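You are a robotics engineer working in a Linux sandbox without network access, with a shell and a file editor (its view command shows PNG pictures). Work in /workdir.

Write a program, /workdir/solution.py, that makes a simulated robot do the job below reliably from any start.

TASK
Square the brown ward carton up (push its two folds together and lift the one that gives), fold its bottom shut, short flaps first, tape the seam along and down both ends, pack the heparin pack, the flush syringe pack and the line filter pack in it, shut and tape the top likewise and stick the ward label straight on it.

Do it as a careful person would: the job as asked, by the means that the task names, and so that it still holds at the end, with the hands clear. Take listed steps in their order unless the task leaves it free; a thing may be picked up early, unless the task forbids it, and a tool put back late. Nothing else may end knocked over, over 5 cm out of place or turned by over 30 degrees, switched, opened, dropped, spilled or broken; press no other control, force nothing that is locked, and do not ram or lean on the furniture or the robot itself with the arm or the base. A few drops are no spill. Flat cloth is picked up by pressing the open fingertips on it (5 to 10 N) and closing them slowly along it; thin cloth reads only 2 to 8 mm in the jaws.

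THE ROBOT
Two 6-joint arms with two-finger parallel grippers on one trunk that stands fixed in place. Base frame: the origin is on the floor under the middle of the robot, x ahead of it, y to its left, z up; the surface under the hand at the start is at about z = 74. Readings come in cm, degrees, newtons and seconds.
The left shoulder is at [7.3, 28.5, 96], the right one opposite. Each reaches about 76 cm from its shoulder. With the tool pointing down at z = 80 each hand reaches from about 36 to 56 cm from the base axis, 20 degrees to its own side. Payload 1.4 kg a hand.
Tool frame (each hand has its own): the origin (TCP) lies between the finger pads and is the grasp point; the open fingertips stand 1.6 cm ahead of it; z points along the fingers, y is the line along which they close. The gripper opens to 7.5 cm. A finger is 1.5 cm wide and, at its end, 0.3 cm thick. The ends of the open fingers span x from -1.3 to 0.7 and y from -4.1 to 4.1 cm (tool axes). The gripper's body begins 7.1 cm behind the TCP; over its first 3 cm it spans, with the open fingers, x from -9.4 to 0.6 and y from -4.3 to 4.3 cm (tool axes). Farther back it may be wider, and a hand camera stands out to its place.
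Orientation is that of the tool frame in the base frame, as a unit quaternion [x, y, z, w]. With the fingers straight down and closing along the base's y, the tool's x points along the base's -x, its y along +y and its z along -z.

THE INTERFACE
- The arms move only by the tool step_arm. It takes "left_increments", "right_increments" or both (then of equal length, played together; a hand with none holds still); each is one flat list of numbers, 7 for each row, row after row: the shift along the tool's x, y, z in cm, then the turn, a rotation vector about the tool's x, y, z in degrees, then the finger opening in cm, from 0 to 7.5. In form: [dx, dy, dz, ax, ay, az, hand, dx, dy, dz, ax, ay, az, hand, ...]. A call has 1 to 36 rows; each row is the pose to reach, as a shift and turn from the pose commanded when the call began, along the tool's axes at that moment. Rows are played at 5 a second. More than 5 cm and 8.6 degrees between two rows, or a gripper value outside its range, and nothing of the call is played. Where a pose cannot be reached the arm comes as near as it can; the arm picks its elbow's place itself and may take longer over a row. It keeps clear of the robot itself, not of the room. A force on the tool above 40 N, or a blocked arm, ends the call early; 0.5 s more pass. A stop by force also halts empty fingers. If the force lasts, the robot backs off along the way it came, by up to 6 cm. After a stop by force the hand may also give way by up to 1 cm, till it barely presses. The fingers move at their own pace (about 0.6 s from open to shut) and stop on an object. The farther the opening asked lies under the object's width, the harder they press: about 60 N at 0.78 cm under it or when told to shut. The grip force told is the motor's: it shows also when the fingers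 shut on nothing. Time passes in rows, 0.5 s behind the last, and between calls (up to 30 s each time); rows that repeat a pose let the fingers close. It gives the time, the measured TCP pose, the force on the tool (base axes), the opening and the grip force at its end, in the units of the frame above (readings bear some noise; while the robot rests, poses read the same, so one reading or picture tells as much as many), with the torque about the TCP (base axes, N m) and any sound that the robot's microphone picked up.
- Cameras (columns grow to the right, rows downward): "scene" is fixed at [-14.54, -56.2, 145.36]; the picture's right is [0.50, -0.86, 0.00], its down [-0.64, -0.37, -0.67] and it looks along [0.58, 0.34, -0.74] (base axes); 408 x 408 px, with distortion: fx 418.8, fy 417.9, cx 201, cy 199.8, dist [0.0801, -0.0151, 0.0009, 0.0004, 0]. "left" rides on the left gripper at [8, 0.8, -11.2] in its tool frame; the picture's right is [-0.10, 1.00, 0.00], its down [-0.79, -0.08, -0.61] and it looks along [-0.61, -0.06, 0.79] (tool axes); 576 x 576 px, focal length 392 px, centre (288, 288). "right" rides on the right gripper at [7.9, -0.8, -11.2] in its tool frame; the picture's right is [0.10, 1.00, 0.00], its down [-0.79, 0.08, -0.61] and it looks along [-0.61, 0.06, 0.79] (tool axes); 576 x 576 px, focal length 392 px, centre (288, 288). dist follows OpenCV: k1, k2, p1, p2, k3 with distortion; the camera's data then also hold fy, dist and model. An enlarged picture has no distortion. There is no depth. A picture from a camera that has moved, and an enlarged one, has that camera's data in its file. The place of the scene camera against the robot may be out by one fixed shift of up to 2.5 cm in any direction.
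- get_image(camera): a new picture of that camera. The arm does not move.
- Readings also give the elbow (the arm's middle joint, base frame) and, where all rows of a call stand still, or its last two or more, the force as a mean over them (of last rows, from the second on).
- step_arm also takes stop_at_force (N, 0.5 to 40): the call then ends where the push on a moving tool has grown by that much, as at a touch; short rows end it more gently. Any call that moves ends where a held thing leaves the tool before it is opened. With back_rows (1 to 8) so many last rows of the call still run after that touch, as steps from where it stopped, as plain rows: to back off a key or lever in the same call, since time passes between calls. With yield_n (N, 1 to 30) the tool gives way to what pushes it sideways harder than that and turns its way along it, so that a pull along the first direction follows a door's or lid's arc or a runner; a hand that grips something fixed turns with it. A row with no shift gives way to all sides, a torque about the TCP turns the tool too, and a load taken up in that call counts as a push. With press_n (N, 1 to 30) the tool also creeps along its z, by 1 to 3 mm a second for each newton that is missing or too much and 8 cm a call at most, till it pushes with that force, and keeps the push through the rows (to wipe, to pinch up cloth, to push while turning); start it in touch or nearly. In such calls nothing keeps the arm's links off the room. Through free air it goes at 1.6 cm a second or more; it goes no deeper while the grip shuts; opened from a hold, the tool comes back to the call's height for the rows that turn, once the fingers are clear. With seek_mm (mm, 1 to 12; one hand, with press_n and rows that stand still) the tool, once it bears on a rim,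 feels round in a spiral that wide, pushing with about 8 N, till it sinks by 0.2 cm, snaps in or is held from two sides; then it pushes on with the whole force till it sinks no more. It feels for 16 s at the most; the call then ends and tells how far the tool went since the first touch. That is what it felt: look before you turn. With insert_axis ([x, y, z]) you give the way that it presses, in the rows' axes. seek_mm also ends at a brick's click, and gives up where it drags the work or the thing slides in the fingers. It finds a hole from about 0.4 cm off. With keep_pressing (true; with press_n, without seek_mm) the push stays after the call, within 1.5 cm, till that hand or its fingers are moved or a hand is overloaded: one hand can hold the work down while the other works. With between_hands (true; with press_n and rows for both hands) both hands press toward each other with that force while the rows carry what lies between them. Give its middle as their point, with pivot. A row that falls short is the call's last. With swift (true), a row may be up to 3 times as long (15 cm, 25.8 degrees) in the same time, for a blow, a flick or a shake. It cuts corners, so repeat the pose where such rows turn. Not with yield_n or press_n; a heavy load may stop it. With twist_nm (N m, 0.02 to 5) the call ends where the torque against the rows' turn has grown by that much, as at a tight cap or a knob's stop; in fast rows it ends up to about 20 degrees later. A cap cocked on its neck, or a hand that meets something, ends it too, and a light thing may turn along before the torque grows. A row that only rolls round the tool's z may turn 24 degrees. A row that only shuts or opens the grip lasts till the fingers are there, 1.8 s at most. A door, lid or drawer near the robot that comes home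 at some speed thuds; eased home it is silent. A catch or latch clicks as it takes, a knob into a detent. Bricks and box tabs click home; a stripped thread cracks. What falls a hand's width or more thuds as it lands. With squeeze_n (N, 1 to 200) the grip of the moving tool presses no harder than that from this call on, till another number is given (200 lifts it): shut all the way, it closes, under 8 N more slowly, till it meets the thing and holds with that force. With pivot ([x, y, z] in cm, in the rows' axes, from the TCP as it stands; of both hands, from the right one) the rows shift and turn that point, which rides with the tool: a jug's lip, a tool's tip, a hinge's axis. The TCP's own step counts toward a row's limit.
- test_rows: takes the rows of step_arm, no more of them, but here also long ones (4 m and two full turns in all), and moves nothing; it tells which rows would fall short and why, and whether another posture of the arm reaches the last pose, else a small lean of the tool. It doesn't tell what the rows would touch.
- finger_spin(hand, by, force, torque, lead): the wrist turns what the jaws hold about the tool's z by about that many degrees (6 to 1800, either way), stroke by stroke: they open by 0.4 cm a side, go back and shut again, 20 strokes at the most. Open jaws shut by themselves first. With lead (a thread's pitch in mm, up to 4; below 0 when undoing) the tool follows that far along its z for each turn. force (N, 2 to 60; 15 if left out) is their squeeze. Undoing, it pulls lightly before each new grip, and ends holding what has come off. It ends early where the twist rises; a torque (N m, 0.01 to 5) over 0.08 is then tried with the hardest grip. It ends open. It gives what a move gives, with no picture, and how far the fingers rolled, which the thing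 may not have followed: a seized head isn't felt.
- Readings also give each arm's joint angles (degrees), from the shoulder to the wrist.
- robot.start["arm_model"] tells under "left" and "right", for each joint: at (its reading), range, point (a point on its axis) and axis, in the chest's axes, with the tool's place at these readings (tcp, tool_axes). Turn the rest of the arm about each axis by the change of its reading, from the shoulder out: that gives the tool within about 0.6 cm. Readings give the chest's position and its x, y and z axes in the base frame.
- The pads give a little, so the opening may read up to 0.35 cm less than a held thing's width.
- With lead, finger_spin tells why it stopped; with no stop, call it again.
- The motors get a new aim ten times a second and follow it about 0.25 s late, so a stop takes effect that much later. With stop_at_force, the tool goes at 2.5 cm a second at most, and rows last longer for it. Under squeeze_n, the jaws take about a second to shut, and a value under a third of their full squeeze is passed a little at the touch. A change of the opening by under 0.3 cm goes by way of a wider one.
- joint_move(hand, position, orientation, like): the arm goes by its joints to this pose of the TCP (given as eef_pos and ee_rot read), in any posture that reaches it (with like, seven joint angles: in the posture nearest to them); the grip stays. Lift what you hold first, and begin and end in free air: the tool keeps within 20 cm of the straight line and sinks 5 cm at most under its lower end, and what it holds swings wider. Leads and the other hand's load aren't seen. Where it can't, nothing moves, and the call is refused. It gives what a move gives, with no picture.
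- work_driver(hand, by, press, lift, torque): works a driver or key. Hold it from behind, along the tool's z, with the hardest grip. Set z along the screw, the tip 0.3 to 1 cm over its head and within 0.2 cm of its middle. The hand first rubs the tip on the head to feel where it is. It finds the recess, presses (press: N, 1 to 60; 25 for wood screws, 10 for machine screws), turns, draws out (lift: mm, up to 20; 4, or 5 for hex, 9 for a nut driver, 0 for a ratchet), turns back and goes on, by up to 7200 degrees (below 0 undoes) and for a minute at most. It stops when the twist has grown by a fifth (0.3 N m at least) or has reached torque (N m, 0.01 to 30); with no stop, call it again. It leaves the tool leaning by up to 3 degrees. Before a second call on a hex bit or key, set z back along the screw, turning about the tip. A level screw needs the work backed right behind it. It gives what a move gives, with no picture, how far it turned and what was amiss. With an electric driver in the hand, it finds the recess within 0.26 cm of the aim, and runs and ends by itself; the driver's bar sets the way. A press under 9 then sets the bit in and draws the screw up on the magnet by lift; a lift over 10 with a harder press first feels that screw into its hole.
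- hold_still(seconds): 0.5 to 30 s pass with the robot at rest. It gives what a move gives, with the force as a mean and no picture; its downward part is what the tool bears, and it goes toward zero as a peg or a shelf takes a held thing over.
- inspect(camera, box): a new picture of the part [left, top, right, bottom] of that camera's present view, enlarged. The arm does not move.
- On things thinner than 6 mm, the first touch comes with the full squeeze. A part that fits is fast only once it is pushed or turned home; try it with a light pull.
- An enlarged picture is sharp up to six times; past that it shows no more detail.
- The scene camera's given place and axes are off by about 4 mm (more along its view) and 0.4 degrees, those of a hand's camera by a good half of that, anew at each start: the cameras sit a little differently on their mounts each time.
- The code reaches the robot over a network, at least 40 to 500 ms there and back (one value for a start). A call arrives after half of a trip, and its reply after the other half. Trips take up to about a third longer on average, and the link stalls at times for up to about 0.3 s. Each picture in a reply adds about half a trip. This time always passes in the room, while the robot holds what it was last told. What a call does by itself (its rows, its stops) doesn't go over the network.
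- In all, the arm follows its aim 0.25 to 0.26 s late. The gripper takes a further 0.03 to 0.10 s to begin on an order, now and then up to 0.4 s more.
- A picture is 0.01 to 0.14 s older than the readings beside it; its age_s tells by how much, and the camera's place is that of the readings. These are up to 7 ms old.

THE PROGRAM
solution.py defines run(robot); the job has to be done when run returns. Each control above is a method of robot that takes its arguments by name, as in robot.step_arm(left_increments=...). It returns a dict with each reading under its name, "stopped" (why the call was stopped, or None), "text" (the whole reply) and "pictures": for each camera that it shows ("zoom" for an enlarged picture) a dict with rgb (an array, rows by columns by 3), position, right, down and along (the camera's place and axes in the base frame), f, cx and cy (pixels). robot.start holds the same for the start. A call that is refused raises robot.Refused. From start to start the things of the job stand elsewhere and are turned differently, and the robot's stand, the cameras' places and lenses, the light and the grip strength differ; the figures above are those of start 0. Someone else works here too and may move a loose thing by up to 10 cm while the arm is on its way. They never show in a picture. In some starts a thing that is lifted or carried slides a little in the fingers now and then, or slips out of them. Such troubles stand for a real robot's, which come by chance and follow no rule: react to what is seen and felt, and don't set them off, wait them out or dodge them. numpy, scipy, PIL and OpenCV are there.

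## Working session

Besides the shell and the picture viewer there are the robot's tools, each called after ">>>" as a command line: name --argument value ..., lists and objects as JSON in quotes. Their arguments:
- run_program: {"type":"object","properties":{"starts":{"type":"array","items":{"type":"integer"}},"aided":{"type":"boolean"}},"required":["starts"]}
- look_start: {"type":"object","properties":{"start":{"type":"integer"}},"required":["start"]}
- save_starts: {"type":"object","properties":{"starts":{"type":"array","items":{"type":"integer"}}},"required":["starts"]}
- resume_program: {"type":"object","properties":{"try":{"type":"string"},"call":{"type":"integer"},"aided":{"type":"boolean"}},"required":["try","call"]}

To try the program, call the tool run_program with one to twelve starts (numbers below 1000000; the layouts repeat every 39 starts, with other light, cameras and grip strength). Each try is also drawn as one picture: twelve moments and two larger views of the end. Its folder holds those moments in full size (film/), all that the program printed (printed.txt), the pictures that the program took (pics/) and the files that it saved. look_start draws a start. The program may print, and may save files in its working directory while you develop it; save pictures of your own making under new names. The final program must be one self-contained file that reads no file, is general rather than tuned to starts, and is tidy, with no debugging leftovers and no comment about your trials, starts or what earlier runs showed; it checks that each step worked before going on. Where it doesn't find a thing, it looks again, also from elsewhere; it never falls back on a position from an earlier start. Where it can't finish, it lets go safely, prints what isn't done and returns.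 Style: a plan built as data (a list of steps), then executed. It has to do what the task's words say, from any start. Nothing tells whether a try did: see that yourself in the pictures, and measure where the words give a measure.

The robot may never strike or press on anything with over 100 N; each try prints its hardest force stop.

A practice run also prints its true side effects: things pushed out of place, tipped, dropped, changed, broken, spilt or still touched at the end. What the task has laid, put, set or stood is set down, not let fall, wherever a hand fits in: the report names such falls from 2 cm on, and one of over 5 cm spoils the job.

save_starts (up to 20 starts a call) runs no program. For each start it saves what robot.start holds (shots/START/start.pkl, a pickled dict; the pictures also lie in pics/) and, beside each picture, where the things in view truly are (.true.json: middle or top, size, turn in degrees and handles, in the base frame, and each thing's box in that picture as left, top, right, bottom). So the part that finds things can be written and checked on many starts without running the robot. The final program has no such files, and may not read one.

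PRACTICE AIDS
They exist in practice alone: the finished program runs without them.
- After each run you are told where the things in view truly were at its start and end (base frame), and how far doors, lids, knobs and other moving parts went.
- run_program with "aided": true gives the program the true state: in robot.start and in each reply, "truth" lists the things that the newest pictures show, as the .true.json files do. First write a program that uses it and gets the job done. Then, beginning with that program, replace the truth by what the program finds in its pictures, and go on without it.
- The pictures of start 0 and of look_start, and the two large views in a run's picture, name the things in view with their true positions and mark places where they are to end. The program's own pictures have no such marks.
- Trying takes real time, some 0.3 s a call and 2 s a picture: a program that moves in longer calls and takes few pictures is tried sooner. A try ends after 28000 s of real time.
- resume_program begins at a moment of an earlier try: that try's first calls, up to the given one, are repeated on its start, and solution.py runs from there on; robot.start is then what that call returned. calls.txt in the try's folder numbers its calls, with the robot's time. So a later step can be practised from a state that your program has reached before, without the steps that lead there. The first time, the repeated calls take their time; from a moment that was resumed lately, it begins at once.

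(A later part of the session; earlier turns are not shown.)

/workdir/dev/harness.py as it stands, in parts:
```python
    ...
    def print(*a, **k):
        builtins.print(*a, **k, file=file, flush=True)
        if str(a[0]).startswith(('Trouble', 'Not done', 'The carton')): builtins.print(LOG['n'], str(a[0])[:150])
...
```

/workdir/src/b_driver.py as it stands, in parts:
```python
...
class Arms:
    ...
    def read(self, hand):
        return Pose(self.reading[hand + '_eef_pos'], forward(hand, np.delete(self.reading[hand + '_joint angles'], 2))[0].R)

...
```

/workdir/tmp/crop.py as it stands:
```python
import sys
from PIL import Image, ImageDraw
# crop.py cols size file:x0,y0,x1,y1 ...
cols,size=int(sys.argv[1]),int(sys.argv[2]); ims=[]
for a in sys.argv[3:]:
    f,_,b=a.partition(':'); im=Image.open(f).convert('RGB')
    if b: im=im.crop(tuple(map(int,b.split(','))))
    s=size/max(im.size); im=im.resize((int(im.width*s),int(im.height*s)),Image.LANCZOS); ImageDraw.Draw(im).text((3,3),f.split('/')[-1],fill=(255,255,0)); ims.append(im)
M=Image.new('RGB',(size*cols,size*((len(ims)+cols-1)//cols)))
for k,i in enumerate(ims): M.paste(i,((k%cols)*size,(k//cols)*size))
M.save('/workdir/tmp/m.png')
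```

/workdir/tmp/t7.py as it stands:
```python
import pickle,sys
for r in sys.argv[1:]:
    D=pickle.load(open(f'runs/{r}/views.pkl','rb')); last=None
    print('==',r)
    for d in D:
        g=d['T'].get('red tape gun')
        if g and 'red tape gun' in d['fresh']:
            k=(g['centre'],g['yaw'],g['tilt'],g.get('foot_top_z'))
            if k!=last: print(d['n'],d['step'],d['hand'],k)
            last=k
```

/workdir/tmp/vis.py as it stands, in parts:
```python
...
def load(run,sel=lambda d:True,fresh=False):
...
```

View /workdir/tmp/m.png

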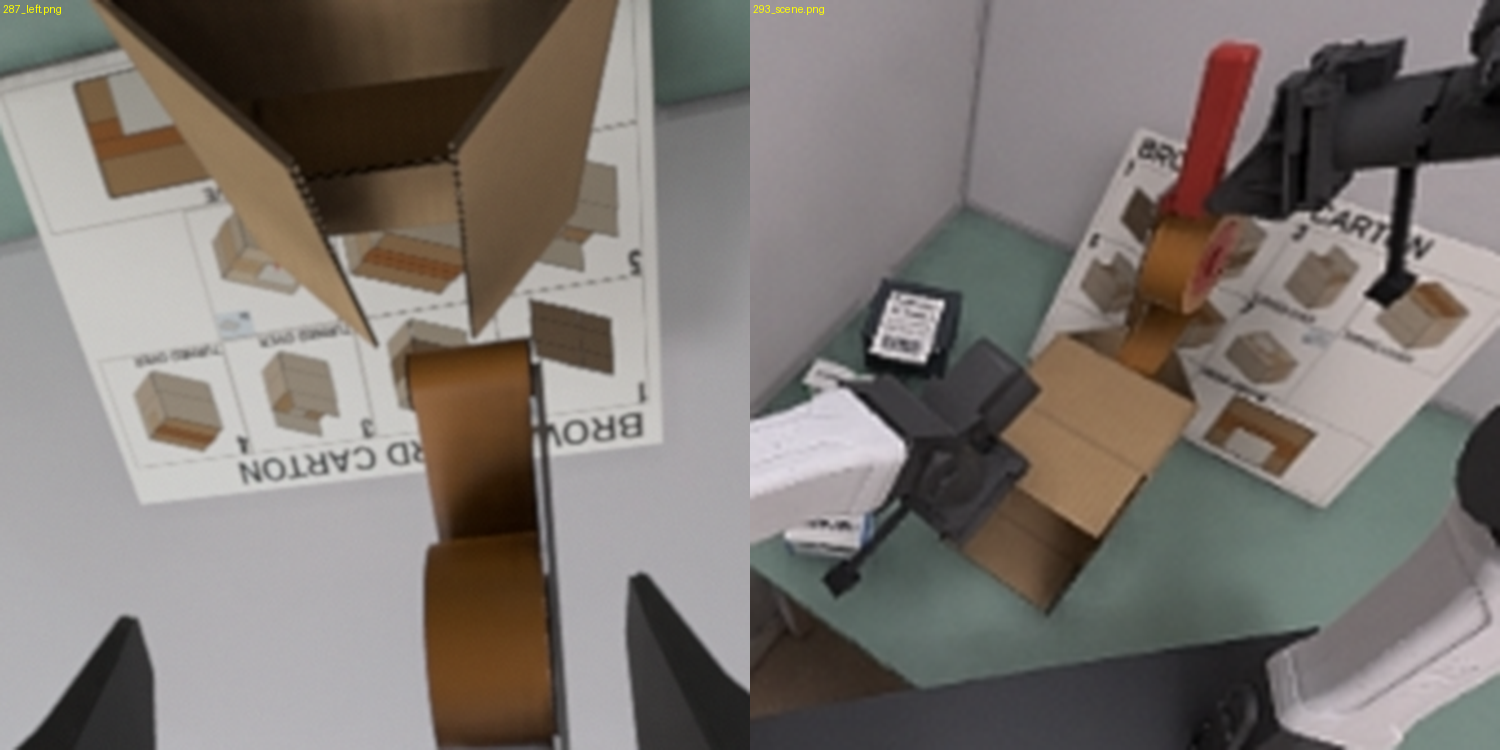

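```bash
cd /workdir && cat src/d_vision.py && cat tmp/vis.py tmp/env.py && python3 tmp/t7.py 094_start27 094_start30 094_start31 094_start35 | cut -c1-200 | tail -40
```

```text
# ---------------------------------------------------------------- pictures

def ramp(value, low, high):
    return np.clip((value - low) / (high - low), 0, 1)


def sample(image, pixels, outside=0.0):
    pixels = np.asarray(pixels, np.float32)
    return cv2.remap(image, pixels[..., 0], pixels[..., 1], cv2.INTER_LINEAR, borderValue=outside)


class View:
    """A hand camera's picture, split by colour. The hand truly stands a little off its reading: self.error tells how."""

    def __init__(self, picture, hand, read, width, other_balls, calibration, tables):
        self.hand, self.tool, self.rgb = hand, calibration.true(hand, read), picture['rgb']
        given = Pose(picture['position'], np.column_stack([picture[k] for k in ('right', 'down', 'along')]))
        self.camera = self.tool @ calibration.mount(hand, read.inverse() @ given)
        self.focal, self.centre = picture['f'], np.array([picture['cx'], picture['cy']])
        self.eye, self.error, self.offset = self.camera, np.zeros(6), calibration.offset.copy()
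        self.slopes = calibration.slopes(hand, self.tool, self.camera)
        red, green, blue = cv2.split(np.log(cv2.GaussianBlur(self.rgb.astype(np.float32), (0, 0), 0.8) + 1))
        warm, cool, light = red - green, blue - green, (red + green + blue) / 3
        greenish = (warm + cool < -0.12) & (warm < 0) & (cool > -0.3) & (light > 3.8)
        if greenish.sum() > 4000 or hand not in tables:
            tables.setdefault(hand, []).append([np.median(part[greenish]) if greenish.any() else usual
                                                for part, usual in ((warm, -0.12), (cool, -0.09), (light, 4.7))])
        table = np.median(tables[hand], axis=0).astype(np.float32)
        warm, cool, self.light = warm - table[0], cool - table[1], light - table[2]
        self.orange, lit = warm - cool, ramp(self.light, -1.25, -0.95)
        self.colour = {
            'table': ramp(np.hypot(warm, cool), 0.13, 0.07) * lit,
            'card': ramp(warm, 0.17, 0.27) * ramp(cool + 0.1 * warm, -0.11, -0.19) * ramp(warm + cool, 0.45, 0.33) * lit,
            'tape': ramp(self.orange, 0.8, 0.95) * ramp(cool, -0.25, -0.35) * ramp(self.light, -2.3, -2),
            'red': ramp(warm + cool, 0.42, 0.6) * lit,
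            'green': ramp(warm + cool, -0.2, -0.4) * ramp(cool, 0, -0.1) * lit,
            'blue': ramp(cool - warm, 0.25, 0.45) * ramp(cool, 0.15, 0.25) * lit,
            'white': ramp(np.hypot(warm - 0.17, cool - 0.05), 0.17, 0.11) * ramp(self.light, -0.3, -0.1),
            'pale': ramp(self.orange, 0.45, 0.3) * ramp(self.light, -1.0, -0.7),
            'dark': 1 - ramp(self.light, -0.85, -0.6)}
        self.colour['pack'] = (1 - self.colour['table']) * (1 - self.colour['card']) * ramp(self.light, -0.85, -0.6)
        plain = self.colour['table'] + self.colour['card'] + self.colour['tape'] + self.colour['red'] < 0.5
        robot = (self.paint([box.corners() for box in TRUNK.values()]) | self.blot(other_balls[-10:], 1.5)) & plain
        robot |= self.blot(other_balls[:-10], 1.5) & plain & (self.light < -0.15)
        fingers = self.blot(arm_balls(hand, self.tool, width)[:20], 1.3) & (self.light < -0.7)
        fingers[430:, 40:540] = 1
        robot = cv2.morphologyEx(robot | fingers, cv2.MORPH_OPEN, np.ones((3, 3)))
        self.open = 1 - cv2.dilate(robot, np.ones((5, 5))).astype(np.float32)

    def blot(self, balls, margin):
        """The pixels that look at these balls, grown by a margin."""
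        places, (rows, columns) = self.camera.local(balls[:, :3]), self.light.shape
        rays = np.insert((np.dstack(np.mgrid[2:rows:4, 2:columns:4][::-1]) - self.centre) / self.focal, 2, 1, axis=-1)
        distances = np.linalg.norm(places, axis=1)
        angles = np.arcsin(np.minimum((balls[:, 3] + margin) / distances, 0.9)) + 0.025
        hits = rays @ places.T > np.linalg.norm(rays, axis=-1, keepdims=True) * distances * np.cos(angles)
        return cv2.resize(np.uint8(hits.any(axis=-1)), (columns, rows), interpolation=cv2.INTER_NEAREST)

    def true(self, pose, error=None):
        """Where something that rides on the hand truly is."""
        error = self.error if error is None else error
        return pose.turned(error[:3], self.tool.p) + error[3:]

    def adjust(self, error):
        self.error = np.array(error)
        self.eye = self.true(self.camera)

    def project(self, points, error=None):
        local = (self.eye if error is None else self.true(self.camera, error)).local(points)
        return self.centre + self.focal * local[..., :2] / np.maximum(local[..., 2:], 1)

    def ground(self, pixels, height):
        """Where the rays through these pixels meet a level plane."""
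        rays = np.insert((np.asarray(pixels, float) - self.centre) / self.focal, 2, 1, axis=-1) @ self.eye.R.T
        return self.eye.p + rays * ((height - self.eye.p[2]) / np.minimum(rays[..., 2:], -0.05))

    def outline(self, corners):
        """The outline of a convex body in the picture, cut off in front of the lens."""
        local = self.eye.local(corners)
        front, behind = local[local[:, 2] > 2], local[local[:, 2] <= 2]
        if len(behind) and len(front):
            share = (front[:, None, 2:] - 2) / (front[:, None, 2:] - behind[None, :, 2:])
            front = np.vstack([front, (front[:, None] + (behind[None] - front[:, None]) * share).reshape(-1, 3)])
        return cv2.convexHull(np.float32(self.centre + self.focal * front[:, :2] / front[:, 2:]))[:, 0] if len(front) else None

    def paint(self, bodies, scale=1, inks=None):
        canvas = np.zeros((self.rgb.shape[0] // scale, self.rgb.shape[1] // scale), np.uint8)
        for k, outline in enumerate(map(self.outline, bodies)):
            if outline is not None:
                cv2.fillConvexPoly(canvas, np.int32((outline + 0.5) * 16 / scale - 8), inks[k] if inks else 1, shift=4)
        return canvas

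    def evidence(self, colour, scale, screens=()):
        """For each pixel of a smaller picture, how much it speaks for (+1) or against (-1) this colour."""
        size = self.rgb.shape[1] // scale, self.rgb.shape[0] // scale
        evidence = cv2.resize((2 * self.colour[colour] - 1) * self.open, size, interpolation=cv2.INTER_AREA)
        return np.where(self.paint([box.corners() for box in screens], scale), np.maximum(evidence, 0), evidence)

    def without(self, boxes):
        """The same view with the pale pixels of these boxes taken out."""
        view, pale = copy(self), cv2.dilate(np.uint8(self.colour['pack'] > 0.5), np.ones((3, 3)))
        view.open = self.open * (1 - self.paint([box.corners() for box in boxes]) * pale)
        return view


def agreement(views, parts, screens=()):
    """How many points of the parts' outline the pictures bear out, and their share of those in view."""
    marks = np.vstack([edge_marks(view, parts, 3, screens) for view in views])
    found = marks[marks[:, 8] == 0, 7] > 0
    return found.sum(), found.sum() / max(1, len(found))


def edge_marks(view, parts, reach, screens=()):
    """Points on the visible edges of the (colour, box) parts, and where the picture has the edge, up to 'reach' pixels off.

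    Gives rows of: two corner numbers, the share between them, the edge's normal, the place found and a weight."""
    eye, corners = view.eye, [box.corners() for _, box in parts]
    covered = {colour: view.paint([c for c, part in zip(corners, parts) if part[0] == colour]).astype(np.float32) for colour, _ in parts}
    steps, marks, first = np.arange(-reach - 3, reach + 4), [], 0
    for (colour, box), points in zip(parts, corners):
        first += len(points)
        depth, pixels = eye.local(points)[:, 2], view.project(points)
        if depth.min() < 1.5:
            continue
        hull = cv2.convexHull(np.float32(pixels), returnPoints=False)[:, 0]
        rows = [(i, j, (k + 0.5) / count) for i, j in zip(hull, np.roll(hull, -1))
                for count in [min(60, int(np.linalg.norm(pixels[i] - pixels[j]) / 7 + 0.4))] for k in range(count)]
        if not rows:
            continue
        rows = np.array(rows)
        i, j, share = rows[:, 0].astype(int), rows[:, 1].astype(int), rows[:, 2:]
        spots = points[i] + (points[j] - points[i]) * share
        place, along = view.project(spots), pixels[j] - pixels[i]
        normal = along[:, ::-1] * [1, -1] / np.linalg.norm(along, axis=1)[:, None]
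        normal *= np.sign(((place - pixels.mean(axis=0)) * normal).sum(axis=1))[:, None]
        line = place[:, None] + normal[:, None] * steps[None, :, None]
        clear = sample(view.open, line) > 0.9
        seen = clear[:, reach:reach + 7].all(axis=1)
        for other in [part[1] for part in parts if part[1] is not box and type(part[1]) is Box] + list(screens):
            seen &= ~other.hides(eye.p, spots)
        inner = sample(covered[colour], line[:, reach + 6:reach + 7])[:, 0] > 0.5
        profile = np.where(inner[:, None], sample(view.light, line) * 5, sample(view.colour[colour], line))
        fall = sum(profile[:, 3 - k:len(steps) - 3 - k] - profile[:, 3 + k:len(steps) - 3 + k] for k in (1, 2, 3)) / 3
        fall = np.where(inner[:, None], np.minimum(np.abs(fall), 0.5) + 0.05 * np.abs(fall), fall)
        fall *= clear[:, :-6] & clear[:, 6:]
        best = np.argmax(fall * (1 - 0.3 * (steps[3:-3] / reach) ** 2), axis=1)
        weight = (fall.max(axis=1) > 0.3) * np.where(inner, 0.4 * (reach < 9), 1)
        found = place + normal * (best - reach)[:, None]
        marks.append(np.column_stack([i + first - len(points), j + first - len(points), share, normal, found, weight, inner])[seen])
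    return np.vstack(marks) if marks else np.zeros((0, 9))


class Fit:
    """Fits the numbers of a model so that its edges lie on those of the pictures; with a calibration, also the views' errors."""

    def __init__(self, views, model, guess, spread, calibration=None, reaches=(14, 9, 6, 4, 3), screens=(), start=None):
        self.views, self.model, count = views, model, len(guess)
        state = np.concatenate([guess if start is None else start] + [view.error for view in views]).astype(float)
        prior, firmness = np.array(guess, float), np.diag(np.array(spread, float) ** -2)
        if calibration:
            links = np.vstack([view.slopes for view in views])
            doubt = calibration.doubt + np.diag(calibration.DRIFT ** 2)
            expected = np.concatenate([view.slopes @ (calibration.offset - view.offset) for view in views])
            scatter = links @ doubt @ links.T + np.diag(np.tile(calibration.EACH_VIEW, len(views)) ** 2)
            prior, firmness = np.r_[prior, expected], block_diag(firmness, np.linalg.inv(scatter))
        free = len(prior)
        for reach in reaches:
            parts = model(state[:count])
            marks = [edge_marks(view, parts, reach, screens) for view in views]
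            weight = np.vstack(marks)[:, 7]
            miss = self.misses(state, marks)
            slopes = np.column_stack([(self.misses(state + step, marks) - miss) / 0.01 for step in np.eye(len(state))[:free] * 0.01])
            for _ in range(4):
                trust = weight / (1 + (miss / (0.4 * reach)) ** 2) ** 1.5 / 16
                curvature = slopes.T * trust @ slopes + firmness
                state[:free] -= np.linalg.solve(curvature, slopes.T * trust @ miss + firmness @ (state[:free] - prior))
                miss = self.misses(state, marks)
            for view, error in zip(views, state[count:].reshape(-1, 6)):
                view.adjust(error)
        left = np.linalg.inv(curvature)
        self.values, self.doubt = state[:count], np.sqrt(np.diag(left))[:count]
        self.count, self.match = agreement(views, model(self.values), screens)
        if calibration:
            gain = doubt @ links.T @ np.linalg.inv(scatter)
            self.learned = calibration.offset + gain @ (state[count:] - expected), doubt - gain @ (scatter - left[count:, count:]) @ gain.T

    def misses(self, state, marks):
        count = len(state) - 6 * len(self.views)
        corners, misses = np.vstack([box.corners() for _, box in self.model(state[:count])]), []
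        for view, error, rows in zip(self.views, state[count:].reshape(-1, 6), marks):
            one, two = corners[rows[:, 0].astype(int)], corners[rows[:, 1].astype(int)]
            misses.append(((view.project(one + (two - one) * rows[:, 2:3], error) - rows[:, 5:7]) * rows[:, 3:5]).sum(axis=1))
        return np.concatenate(misses)


def climb(score, start, steps, rounds=5):
    """A pattern search for the highest score."""
    here, steps = np.array(start, float), np.array(steps, float)
    best = score(here)
    for _ in range(rounds):
        for _ in range(12):
            before = here
            for step in np.diag(steps)[steps > 0]:
                for trial in (here + step, here - step):
                    value = score(trial)
                    if value > best:
                        here, best = trial, value
                        break
            if here is before:
                break
            value = score(2 * here - before)
            if value > best:
                here, best = 2 * here - before, value
        steps = steps / 2
    return best, here


LENS, SIGHT = np.array([8, 0, -11.2]), unit([-0.25, 0, 1])


class Eyes(Mover):
    def __init__(self, robot):
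        super().__init__(robot)
        self.tables = {}

    def look(self, *hands):
        return [View(self.call('get_image', camera=hand)['pictures'][hand], hand, self.read(hand), self.width(hand),
                     arm_balls(OTHER[hand], self.pose(OTHER[hand]), self.width(OTHER[hand])), self.calibration, self.tables)
                for hand in hands]

    def learn(self, fit):
        self.calibration.offset, self.calibration.doubt = fit.learned
        for hand in SIDE:
            self.take_stock(hand)

    def watch(self, hand, target, distance=32, pitch=70, opening=None, facing=ZERO):
        """Takes a picture with the target well in view; if it faces one way, from that side."""
        def poses(choice):
            return [placing(target, choice[0], LENS + SIGHT * choice[1])]

        rolls = range(-105, 106, 15) if facing.any() else range(-60, 61, 30)
        choices = [(cost + abs(more) * 0.06 + 8 * facing @ R @ SIGHT, (R, distance + more)) for more in (-10, -5, 0, 5, 10, 18)
                   for cost, R in postures(hand, target, range(-30, 31, 15), range(30, 91, 10), rolls, pitch)]
        self.travel(hand, *poses(self.choose(hand, choices, poses, enough=3, opening=opening)), opening)
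        return self.look(hand)
exec(open('/workdir/tmp/env.py').read())
import glob,json
from PIL import Image
def load(run,sel=lambda d:True,fresh=False):
    D=pickle.load(open(run+'/views.pkl','rb')); fs=[f for f in sorted(glob.glob(run+'/pics/*.png')) if '/000_' not in f and ('left' in f or 'right' in f)][-len(D):]
    for d,f in zip(D,fs): d['file']=f
    D=[d for d in D if sel(d)]; V=[]; tables={}; cal=Calibration()
    for d in D:
        h=d['hand']; fs=[d['file']]
        pic=dict(d['pic'],rgb=np.array(Image.open(fs[0]).convert('RGB')))
        if not fresh: cal=Calibration(); cal.offset,cal.doubt=d['cal']; tables=d['tables']
        v=View(pic,h,Pose(*d['read']),d['width'],d['other'],cal,tables); v.rec=d; v.T=d['T']; v.cal=cal; V.append(v)
    return V
COL=dict(table=(0,160,0),card=(200,140,60),white=(255,255,255),tape=(255,200,0),red=(255,0,0),green=(0,255,200),blue=(0,0,255))
def classes(v):
    im=np.zeros(v.rgb.shape)+90*(1-v.colour['dark'][...,None])
    for k,c in COL.items(): a=v.colour[k][...,None]; im=im*(1-a)+a*np.array(c)
    im[v.open<.5]=(120,0,120); return im.astype(np.uint8)
def overlay(v,parts,marks=True,col=(0,255,255)):
    im=v.rgb.copy()
    for c,b in parts:
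        o=v.outline(b.corners())
        if o is not None: cv2.polylines(im,[np.int32(o*16)],True,col,1,cv2.LINE_AA,4)
    if marks:
        for m in edge_marks(v,parts,4): cv2.circle(im,(int(m[5]),int(m[6])),1,(255,0,0) if m[7]==0 else (0,0,255) if m[8] else (255,255,0),-1)
    return im
def sheet(ims,cols=4,size=300,out='tmp/m.png'):
    ims=[cv2.resize(i,(size,size),interpolation=cv2.INTER_AREA) for i in ims]; ims+=[ims[0]*0]*(-len(ims)%cols)
    Image.fromarray(np.vstack([np.hstack(ims[k:k+cols]) for k in range(0,len(ims),cols)])).save(out)

def truthplace(T,name):
    if name=='flat carton':
        a=np.array(T['left wall']['centre']); k=np.array(T['back wall']['centre']); return np.array([*((a*15+k*22)/37)[:2],bearing(a-k)])
    t=T[{'tape gun':'red tape gun'}.get(name,name)]; return np.array([*t['centre'][:2],t['yaw']])
def miss(T,name,p):
    try: d=np.array(p)-truthplace(T,name)
    except KeyError: return None
    d[2]=wrap(d[2],360 if name in('tape gun','ward label') else 180); return d.round(1)
import sys,pickle,os
os.chdir('/workdir')
import glob as _g
exec(''.join(open(f).read() for f in sorted(_g.glob('src/*.py'))))
np.set_printoptions(precision=2, suppress=True, linewidth=190)
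== 094_start27
2 survey right ([22.2, -58.8, 76.9], -48.0, 0, [74.0, 79.8])
132 stage_gun right ([22.1, -54.8, 76.9], -18.0, 0, [74.0, 79.8])
368 tape left ([43.9, -25.8, 116.7], -51.0, 91, [100.1, 133.3])
378 tape right ([58.5, -52.6, 76.7], -149.0, 176, [72.7, 80.8])
== 094_start30
2 survey right ([10.0, -50.0, 76.9], -38.0, 0, [74.0, 79.8])
114 stage_gun left ([11.0, -50.3, 79.0], -37.0, 5, [74.8, 83.2])
116 stage_gun right ([28.3, -21.3, 111.3], 17.0, 52, [97.4, 125.3])
119 stage_gun right ([31.9, -40.0, 76.7], -3.0, 176, [72.7, 80.8])
== 094_start31
2 survey right ([9.5, -59.2, 76.9], -35.0, 0, [74.0, 79.8])
226 tape left ([41.6, -26.6, 116.0], -57.0, 90, [99.4, 132.5])
235 tape right ([57.3, -49.6, 82.1], 144.0, 90, [68.7, 95.6])
== 094_start35
2 survey right ([2.6, -54.6, 76.9], -27.0, 0, [74.0, 79.8])
117 stage_gun right ([4.7, -56.8, 76.9], -27.0, 0, [74.0, 79.8])
255 tape left ([42.6, -21.5, 116.2], -51.0, 90, [99.6, 132.7])
293 tape left ([49.4, -21.5, 78.9], 171.0, 90, [67.6, 90.3])
```

```bash
cd /workdir && sed -n 1,258p src/a_geometry.py | grep -v "^$" | cut -c1-170
```

```text
import re
from contextlib import suppress
from copy import copy
from functools import lru_cache, partial
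from itertools import product
import cv2
import numpy as np
from scipy.linalg import block_diag
from scipy.spatial.distance import cdist
# ---------------------------------------------------------------- geometry (cm, degrees, newtons)
X, Y, Z = np.eye(3)
ZERO = np.zeros(3)
TABLE = 74.0
def unit(v):
    v = np.asarray(v, float)
    return v / np.linalg.norm(v)
def cross(a, b):
    return np.array([a[1] * b[2] - a[2] * b[1], a[2] * b[0] - a[0] * b[2], a[0] * b[1] - a[1] * b[0]])
def sin(deg):
    return np.sin(np.radians(deg))
def cos(deg):
    return np.cos(np.radians(deg))
def wrap(deg, period=360):
    return (deg + period / 2) % period - period / 2
def bearing(v):
    return np.degrees(np.arctan2(v[1], v[0]))
def heading(azimuth, elevation=0):
    return np.array([cos(azimuth) * cos(elevation), sin(azimuth) * cos(elevation), sin(elevation)])
def turn(vector):
    """Rotation matrix of a rotation vector."""
    return cv2.Rodrigues(np.radians(np.asarray(vector, float)))[0]
def turn_vector(R):
    return np.degrees(cv2.Rodrigues(np.ascontiguousarray(R))[0].ravel())
def axes(z, x=None, y=None):
    """A frame with this z axis, and its x or y axis as near as can be to the given one."""
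    z = unit(z)
    if x is None:
        x = cross(y, z)
    x = unit(x - z * np.dot(x, z))
    return np.column_stack([x, cross(z, x), z])
class Pose:
    def __init__(self, p=ZERO, R=np.eye(3)):
        self.p, self.R = np.array(p, float), np.array(R, float)
    def __matmul__(self, other):
        return Pose(self.at(other.p), self.R @ other.R)
    def __add__(self, shift):
        return Pose(self.p + shift, self.R)
    def __sub__(self, shift):
        return Pose(self.p - shift, self.R)
    def at(self, *points):
        """Local points in the outer frame."""
        return np.asarray(points[0] if len(points) == 1 else points, float) @ self.R.T + self.p
    def local(self, points):
        return (np.asarray(points, float) - self.p) @ self.R
    def inverse(self):
        return Pose(-self.p @ self.R, self.R.T)
    def turned(self, vector, about):
        R = turn(vector)
        return Pose(about + R @ (self.p - about), R @ self.R)
    def toward(self, other, share):
        return Pose(self.p + (other.p - self.p) * share, self.R @ turn(turn_vector(self.R.T @ other.R) * share))
    def gap(self, other):
        return np.linalg.norm(other.p - self.p), np.linalg.norm(turn_vector(self.R.T @ other.R))
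    @property
    def yaw(self):
        return bearing(self.R[:, 0])
def level(x, y, z, yaw):
    return Pose([x, y, z], turn(Z * yaw))
def placing(point, R, at):
    """The pose with axes R whose local point 'at' lies on the given point."""
    return Pose(point - R @ at, R)
# ---------------------------------------------------------------- the arms
SIDE = {'left': 1, 'right': -1}
OTHER = {'left': 'right', 'right': 'left'}
LIMITS = np.array([[-148, 173], [-88, 118], [2, 175], [-88, 88], [2, 178], [-118, 118]], float)
STIFFNESS = np.array([400, 400, 300, 14, 14, 10.0])
FLANGE = np.array([[0, 0, 1], [0, 1, 0], [-1, 0, 0]], float)
OPEN = 7.5
TIP = np.array([-0.3, 0, 1.6])
def shoulder(hand):
    return np.array([6, 30 * SIDE[hand], 96.0])
def forward(hand, q):
    """The tool's pose, and the places of shoulder, elbow, both wrist joints and the motor that stands out from the second."""
    s = SIDE[hand]
    R = turn(Z * -s * q[0])
    joints = [shoulder(hand) + R @ [2, 0, 0]]
    for angle, link in ((q[1], [0, 0, 26.4]), (q[2] - 90, [24.5, 0, 6]), (q[3], [7.4, 0, 0])):
        R = R @ turn(Y * angle)
        joints.append(joints[-1] + R @ link)
    motor, R = joints[-1] + R[:, 2] * 7, R @ turn(Z * s * (q[4] - 90)) @ turn(X * -s * q[5])
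    return Pose(joints[-1] + R @ [16.63, 0, -4.4], R @ FLANGE), joints + [motor]
def inverse(hand, pose):
    """Joint angles for a pose, and how many degrees they keep from their ends (below 0: out of reach)."""
    s, upper, fore = SIDE[hand], 26.4, 25.22
    w = pose.at(-4.4, 0, -16.63) - shoulder(hand)
    azimuth = bearing(w)
    R = turn(Z * -azimuth) @ pose.R @ FLANGE.T
    yaw = np.degrees(np.arcsin(np.clip(R[1, 0], -1, 1)))
    pitch = (bearing([R[0, 0], -R[2, 0]]) + 90) % 360 - 90
    R = turn(Z * -yaw) @ turn(Y * -pitch) @ R
    out, up = np.hypot(w[0], w[1]) - 2 - 7.4 * cos(pitch), w[2] + 7.4 * sin(pitch)
    span = np.hypot(out, up)
    bend = np.degrees(np.arccos(np.clip((span ** 2 - upper ** 2 - fore ** 2) / (2 * upper * fore), -1, 1)))
    lean = bearing([up, out]) - bearing([upper + fore * cos(bend), fore * sin(bend)])
    q = np.array([-s * azimuth, lean, bend + 13.76, pitch - lean - bend + 76.24, 90 + s * yaw, -s * bearing(R[1:, 1])])
    return q, min((q - LIMITS[:, 0]).min(), (LIMITS[:, 1] - q).min(), 8 * (upper + fore - span))
def jacobian(hand, q):
    """Shift and turn of the tool for one degree of each joint."""
    here = forward(hand, q)[0]
    moved = [forward(hand, q + step)[0] for step in np.eye(6) * 0.05]
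    return np.array([np.r_[m.p - here.p, turn_vector(m.R @ here.R.T)] for m in moved]).T / 0.05
def pushing(hand, pose, force, at=TIP, twist=ZERO):
    """The pose to command so that the soft arm, standing at 'pose', pushes with this force at a point of the tool."""
    q = inverse(hand, pose)[0]
    torque = jacobian(hand, q).T @ np.r_[np.asarray(force) * 0.573, cross(pose.R @ at, force) * 0.01 + twist]
    return forward(hand, q + np.degrees(torque / STIFFNESS))[0]
@lru_cache(64)
def hand_balls(opening):
    """Balls (x, y, z, radius) in the tool frame that fill fingers, gripper and camera."""
    finger = [(-0.3, 0.15, 1.4, 0.2), (0.2, 0.3, 0, 0.4), (-1.2, 0.3, 0, 0.4), (0.1, 0.5, -2.7, 0.5), (-3, 0.6, -1.8, 0.6),
              (-5.2, 0.5, -3.2, 0.5), (-3, 1, -4, 1), (0, 0.6, -5.6, 0.6), (-8.8, 0.6, -6, 0.6), (-4.4, 1.1, -5.6, 1.2)]
    balls = [(x, s * (opening / 2 + y), z, r) for x, y, z, r in finger for s in (1, -1)]
    balls += [(x, y, -8.6, 1.6) for x in (-7.9, -4.4, -0.9) for y in (-2.8, 0, 2.8)]
    return np.array(balls + [(-4.4, 0, -12.5, 3.3), (2, 0, -11.8, 1.2), (5, 0, -11.8, 1.2), (8.7, 0, -12, 2)])
def carried(pose, balls):
    return np.column_stack([pose.at(balls[:, :3]), balls[:, 3]])
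def arm_balls(hand, pose, opening, q=None):
    """Balls in the base frame that fill the hand and the arm."""
    root, elbow, pitch, yaw, motor = forward(hand, inverse(hand, pose)[0] if q is None else q)[1]
    links = [(*motor, 3.3), (*(motor + yaw) / 2, 3.2), (*yaw, 3.9), (*pitch, 4)] + [(*(pitch + (elbow - pitch) * share), 3.5) for share in (0.25, 0.5, 0.75, 1)]
    links += [(*(root + (elbow - root) * share), 4.5) for share in (0.55, 0.78)]
    return np.vstack([carried(pose, hand_balls(opening)), links])
def between(one, other):
    return (cdist(one[:, :3], other[:, :3]) - one[:, None, 3] - other[None, :, 3]).min()
CUBE = np.array([[x, y, z] for x in (-0.5, 0.5) for y in (-0.5, 0.5) for z in (-0.5, 0.5)])
class Box:
    def __init__(self, pose, size):
        self.pose, self.size = pose, np.array(size, float)
    def corners(self):
        return self.pose.at(CUBE * self.size)
    def hides(self, eye, points):
        """Which of the points lie behind the box as seen from the eye."""
        start = self.pose.local(eye)
        ray = self.pose.local(points) - start + 1e-9
        one, two = (-self.size / 2 - start) / ray, (self.size / 2 - start) / ray
        enters, leaves = np.minimum(one, two).max(axis=1), np.maximum(one, two).min(axis=1)
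        return (enters < leaves) & (leaves > 0) & (enters < 1 - 0.6 / np.linalg.norm(ray, axis=1))
    def balls(self, step=3):
        """Balls that roughly fill the box."""
        radius = min(self.size.min(), step) / 2
        ticks = [np.linspace(radius - side / 2, side / 2 - radius, 1 + int(np.ceil((side - 2 * radius) / step))) for side in self.size]
        return carried(self.pose, np.array([(*point, radius) for point in product(*ticks)]))
class Drum(Box):
    """A cylinder about the z axis."""
    RING = np.array([[cos(a) / 2, sin(a) / 2, z] for a in range(0, 360, 15) for z in (-0.5, 0.5)])
    def corners(self):
        return self.pose.at(self.RING * self.size)
    def balls(self, step=3):
        radius = min(self.size.min(), step) / 2
        return carried(self.pose, np.insert(self.RING[::3] * (self.size - 2 * radius), 3, radius, axis=1))
class Obstacles:
    """Named boxes, to measure the distance to."""
    def __init__(self, boxes, skip=()):
        self.names = [name for name in boxes if not any(word in name for word in skip)]
        self.R = np.array([boxes[name].pose.R for name in self.names])
        self.p = np.array([boxes[name].pose.p for name in self.names])[:, None]
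        self.half = np.array([boxes[name].size / 2 for name in self.names])[:, None]
        self.round = np.array([type(boxes[name]) is Drum for name in self.names])
    def gaps(self, balls):
        """The distance from each box to each ball."""
        local = np.abs((balls[:, :3] - self.p) @ self.R)
        local[self.round, :, :2] = np.linalg.norm(local[self.round, :, :2], axis=2, keepdims=True) * [1, 0]
        beyond = local - self.half
        return np.linalg.norm(np.maximum(beyond, 0), axis=2) + np.minimum(beyond.max(axis=2), 0) - balls[:, 3]
    def nearest(self, balls):
        return min(zip(self.gaps(balls).min(axis=1), self.names))
TRUNK = {'crossbar': Box(Pose([4.25, 0, 81.7]), (26.5, 88, 8.5)),
         'mast': Box(Pose([-3, 0, 120]), (10, 10, 80)),
         'left base': Box(Pose([6, 30, 91]), (12, 12, 16)),
         'right base': Box(Pose([6, -30, 91]), (12, 12, 16))}
```

```bash
cd /workdir && grep -n "slipped\|left the tool\|left the" runs/09[234]_*/printed.txt | cut -c1-150; cat > tmp/t21.py <<'E'
exec(open('/workdir/tmp/vis.py').read())
for run in sorted(glob.glob('runs/0[89]*_start*')):
    try: D=pickle.load(open(run+'/views.pkl','rb'))
    except Exception: continue
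    L=[(d['n'],d['hand'],d['T']['red tape gun']) for d in D if 'red tape gun' in d['fresh'] and d['T']['red tape gun']['centre'][2]<90 and d['T']['red tape gun']['tilt']>15]
    if L: print(run,[(n,h[0]) for n,h,t in L][:14],{k:v for k,v in L[0][2].items() if k in('centre','yaw','tilt','size','handles','foot_top_z')})
E
python3 tmp/t21.py | cut -c1-420
```

```text
runs/092_start5/printed.txt:1:265 Trouble while trying to tape the bottom: stopped in row 29 (right hand): the held thing left the tool; the commanded
runs/093_start13/printed.txt:1:248 Trouble while trying to tape the bottom: stopped in row 8 (right hand): the held thing left the tool; the commanded
runs/093_start19/printed.txt:1:665 Trouble while trying to tape the top: stopped in row 28 (right hand): the held thing left the tool; the commanded p
runs/094_start26/printed.txt:1:422 Trouble while trying to pack the line filter pack: stopped in row 8 (right hand): the held thing left the tool; the
runs/094_start27/printed.txt:2:370 Trouble while trying to tape the bottom: stopped in row 3 (right hand): the held thing left the tool; the commanded
runs/094_start31/printed.txt:1:227 Trouble while trying to tape the bottom: stopped in row 10 (right hand): the held thing left the tool; the commande
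runs/094_start32/printed.txt:1:274 Trouble while trying to tape the bottom: stopped in row 25 (right hand): the held thing left the tool; the commande
runs/094_start35/printed.txt:1:282 Trouble while trying to tape the bottom: the tape gun has slipped from the fingers
runs/092_start5 [(273, 'r'), (287, 'r')] {'centre': [40.8, -69.2, 76.7], 'size': [30.7, 12.5, 5.8], 'yaw': 57.0, 'tilt': 176, 'foot_top_z': [72.7, 80.8], 'handles': [[34.2, -76.1, 76.1]]}
runs/094_start27 [(378, 'r'), (393, 'l'), (398, 'r'), (400, 'r'), (415, 'r'), (417, 'r')] {'centre': [58.5, -52.6, 76.7], 'size': [30.7, 12.5, 5.8], 'yaw': -149.0, 'tilt': 176, 'foot_top_z': [72.7, 80.8], 'handles': [[67.4, -49.3, 76.1]]}
runs/094_start30 [(119, 'r'), (121, 'r'), (124, 'l'), (127, 'l'), (131, 'l'), (133, 'r'), (136, 'r'), (138, 'r'), (141, 'l'), (144, 'l')] {'centre': [31.9, -40.0, 76.7], 'size': [30.7, 12.5, 5.8], 'yaw': -3.0, 'tilt': 176, 'foot_top_z': [72.7, 80.8], 'handles': [[22.6, -37.8, 76.1]]}
runs/094_start31 [(235, 'r'), (237, 'r'), (240, 'l'), (246, 'l'), (249, 'l'), (253, 'r'), (255, 'r'), (258, 'l'), (264, 'l')] {'centre': [57.3, -49.6, 82.1], 'size': [30.7, 12.5, 5.8], 'yaw': 144.0, 'tilt': 90, 'foot_top_z': [68.7, 95.6], 'handles': [[62.9, -53.7, 88.6]]}
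runs/094_start35 [(293, 'l'), (295, 'r'), (299, 'r'), (304, 'l'), (308, 'l'), (310, 'r')] {'centre': [49.4, -21.5, 78.9], 'size': [30.7, 12.5, 5.8], 'yaw': 171.0, 'tilt': 90, 'foot_top_z': [67.6, 90.3], 'handles': [[58.7, -22.9, 77.2]]}
```

```bash
cd /workdir && grep "^==" runs/094_start29/log.txt | cut -c1-60 | tr '\n' ';'; echo; for r in runs/094_start*; do echo $r $(stat -c %y $r/solution.py | cut -c12-19) $(stat -c %y $r/state_*_1.pkl 2>/dev/null| cut -c12-19) $(stat -c %y $r/log.txt | cut -c12-19) $(grep "^==" $r/log.txt | awk '{s+=$5; c=$7} END {print s, c}') $(ls $r/pics/*.png | wc -l) $(wc -l < $r/calls.txt); done; python3 tmp/crop.py 4 400 runs/094_start27/pics/$(ls runs/094_start27/pics | grep png | tail -9 | head -1) $(ls runs/094_start27/pics/*.png | tail -4) $(ls runs/094_start31/pics/*.png | tail -7)
```

```text
== 0 survey #16 127s cpu 19 fla[-0.7 -0.3  0.5] tap[-0.8 -0.;== 1 square_up #97 212s cpu 36 ;== 2 stage_gun #97 3s cpu 39 ;== 3 fold_short_flaps #176 165s cpu 48 ;== 4 fold_long_flaps #207 57s cpu 51 ;== 5 tape #284 193s cpu 61 ;== 6 turn_over #313 67s cpu 68 ;== 7 choose_pack_site #313 0s cpu 68 ;== 8 pack #360 65s cpu 73 ;== 9 pack #442 104s cpu 81 ;== 10 pack #497 73s cpu 88 ;== 11 straighten #512 23s cpu 92 ;== 12 fold_short_flaps #594 157s cpu 102 ;== 13 fold_long_flaps #626 66s cpu 107 ;== 14 tape #703 209s cpu 116 ;== 15 stick_label #761 159s cpu 127 ;== 16 return_gun #763 3s cpu 128 ;== 17 rest #764 1s cpu 128 ;
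runs/094_start24 06:59:42 07:12:02 48 96
runs/094_start25 06:59:44 07:01:07 07:30:55 1613 115 167 821
runs/094_start26 06:59:45 07:01:10 07:29:16 1510 111 171 821
runs/094_start27 06:59:43 07:00:55 07:15:02 756 67 101 428
runs/094_start28 07:00:29 07:02:35 07:29:28 1733 131 154 777
runs/094_start29 07:00:25 07:02:36 07:28:35 1684 128 155 764
runs/094_start30 07:00:07 07:03:22 07:08:35 396 61 42 146
runs/094_start31 07:00:27 07:02:42 07:12:22 606 56 70 265
runs/094_start32 07:00:07 07:02:06 07:33:09 1979 147 166 868
runs/094_start33 07:00:05 07:02:14 07:29:35 1767 127 144 720
runs/094_start34 07:00:05 07:01:54 07:28:53 1724 141 154 761
runs/094_start35 07:00:28 07:02:31 07:13:19 608 55 76 316
```

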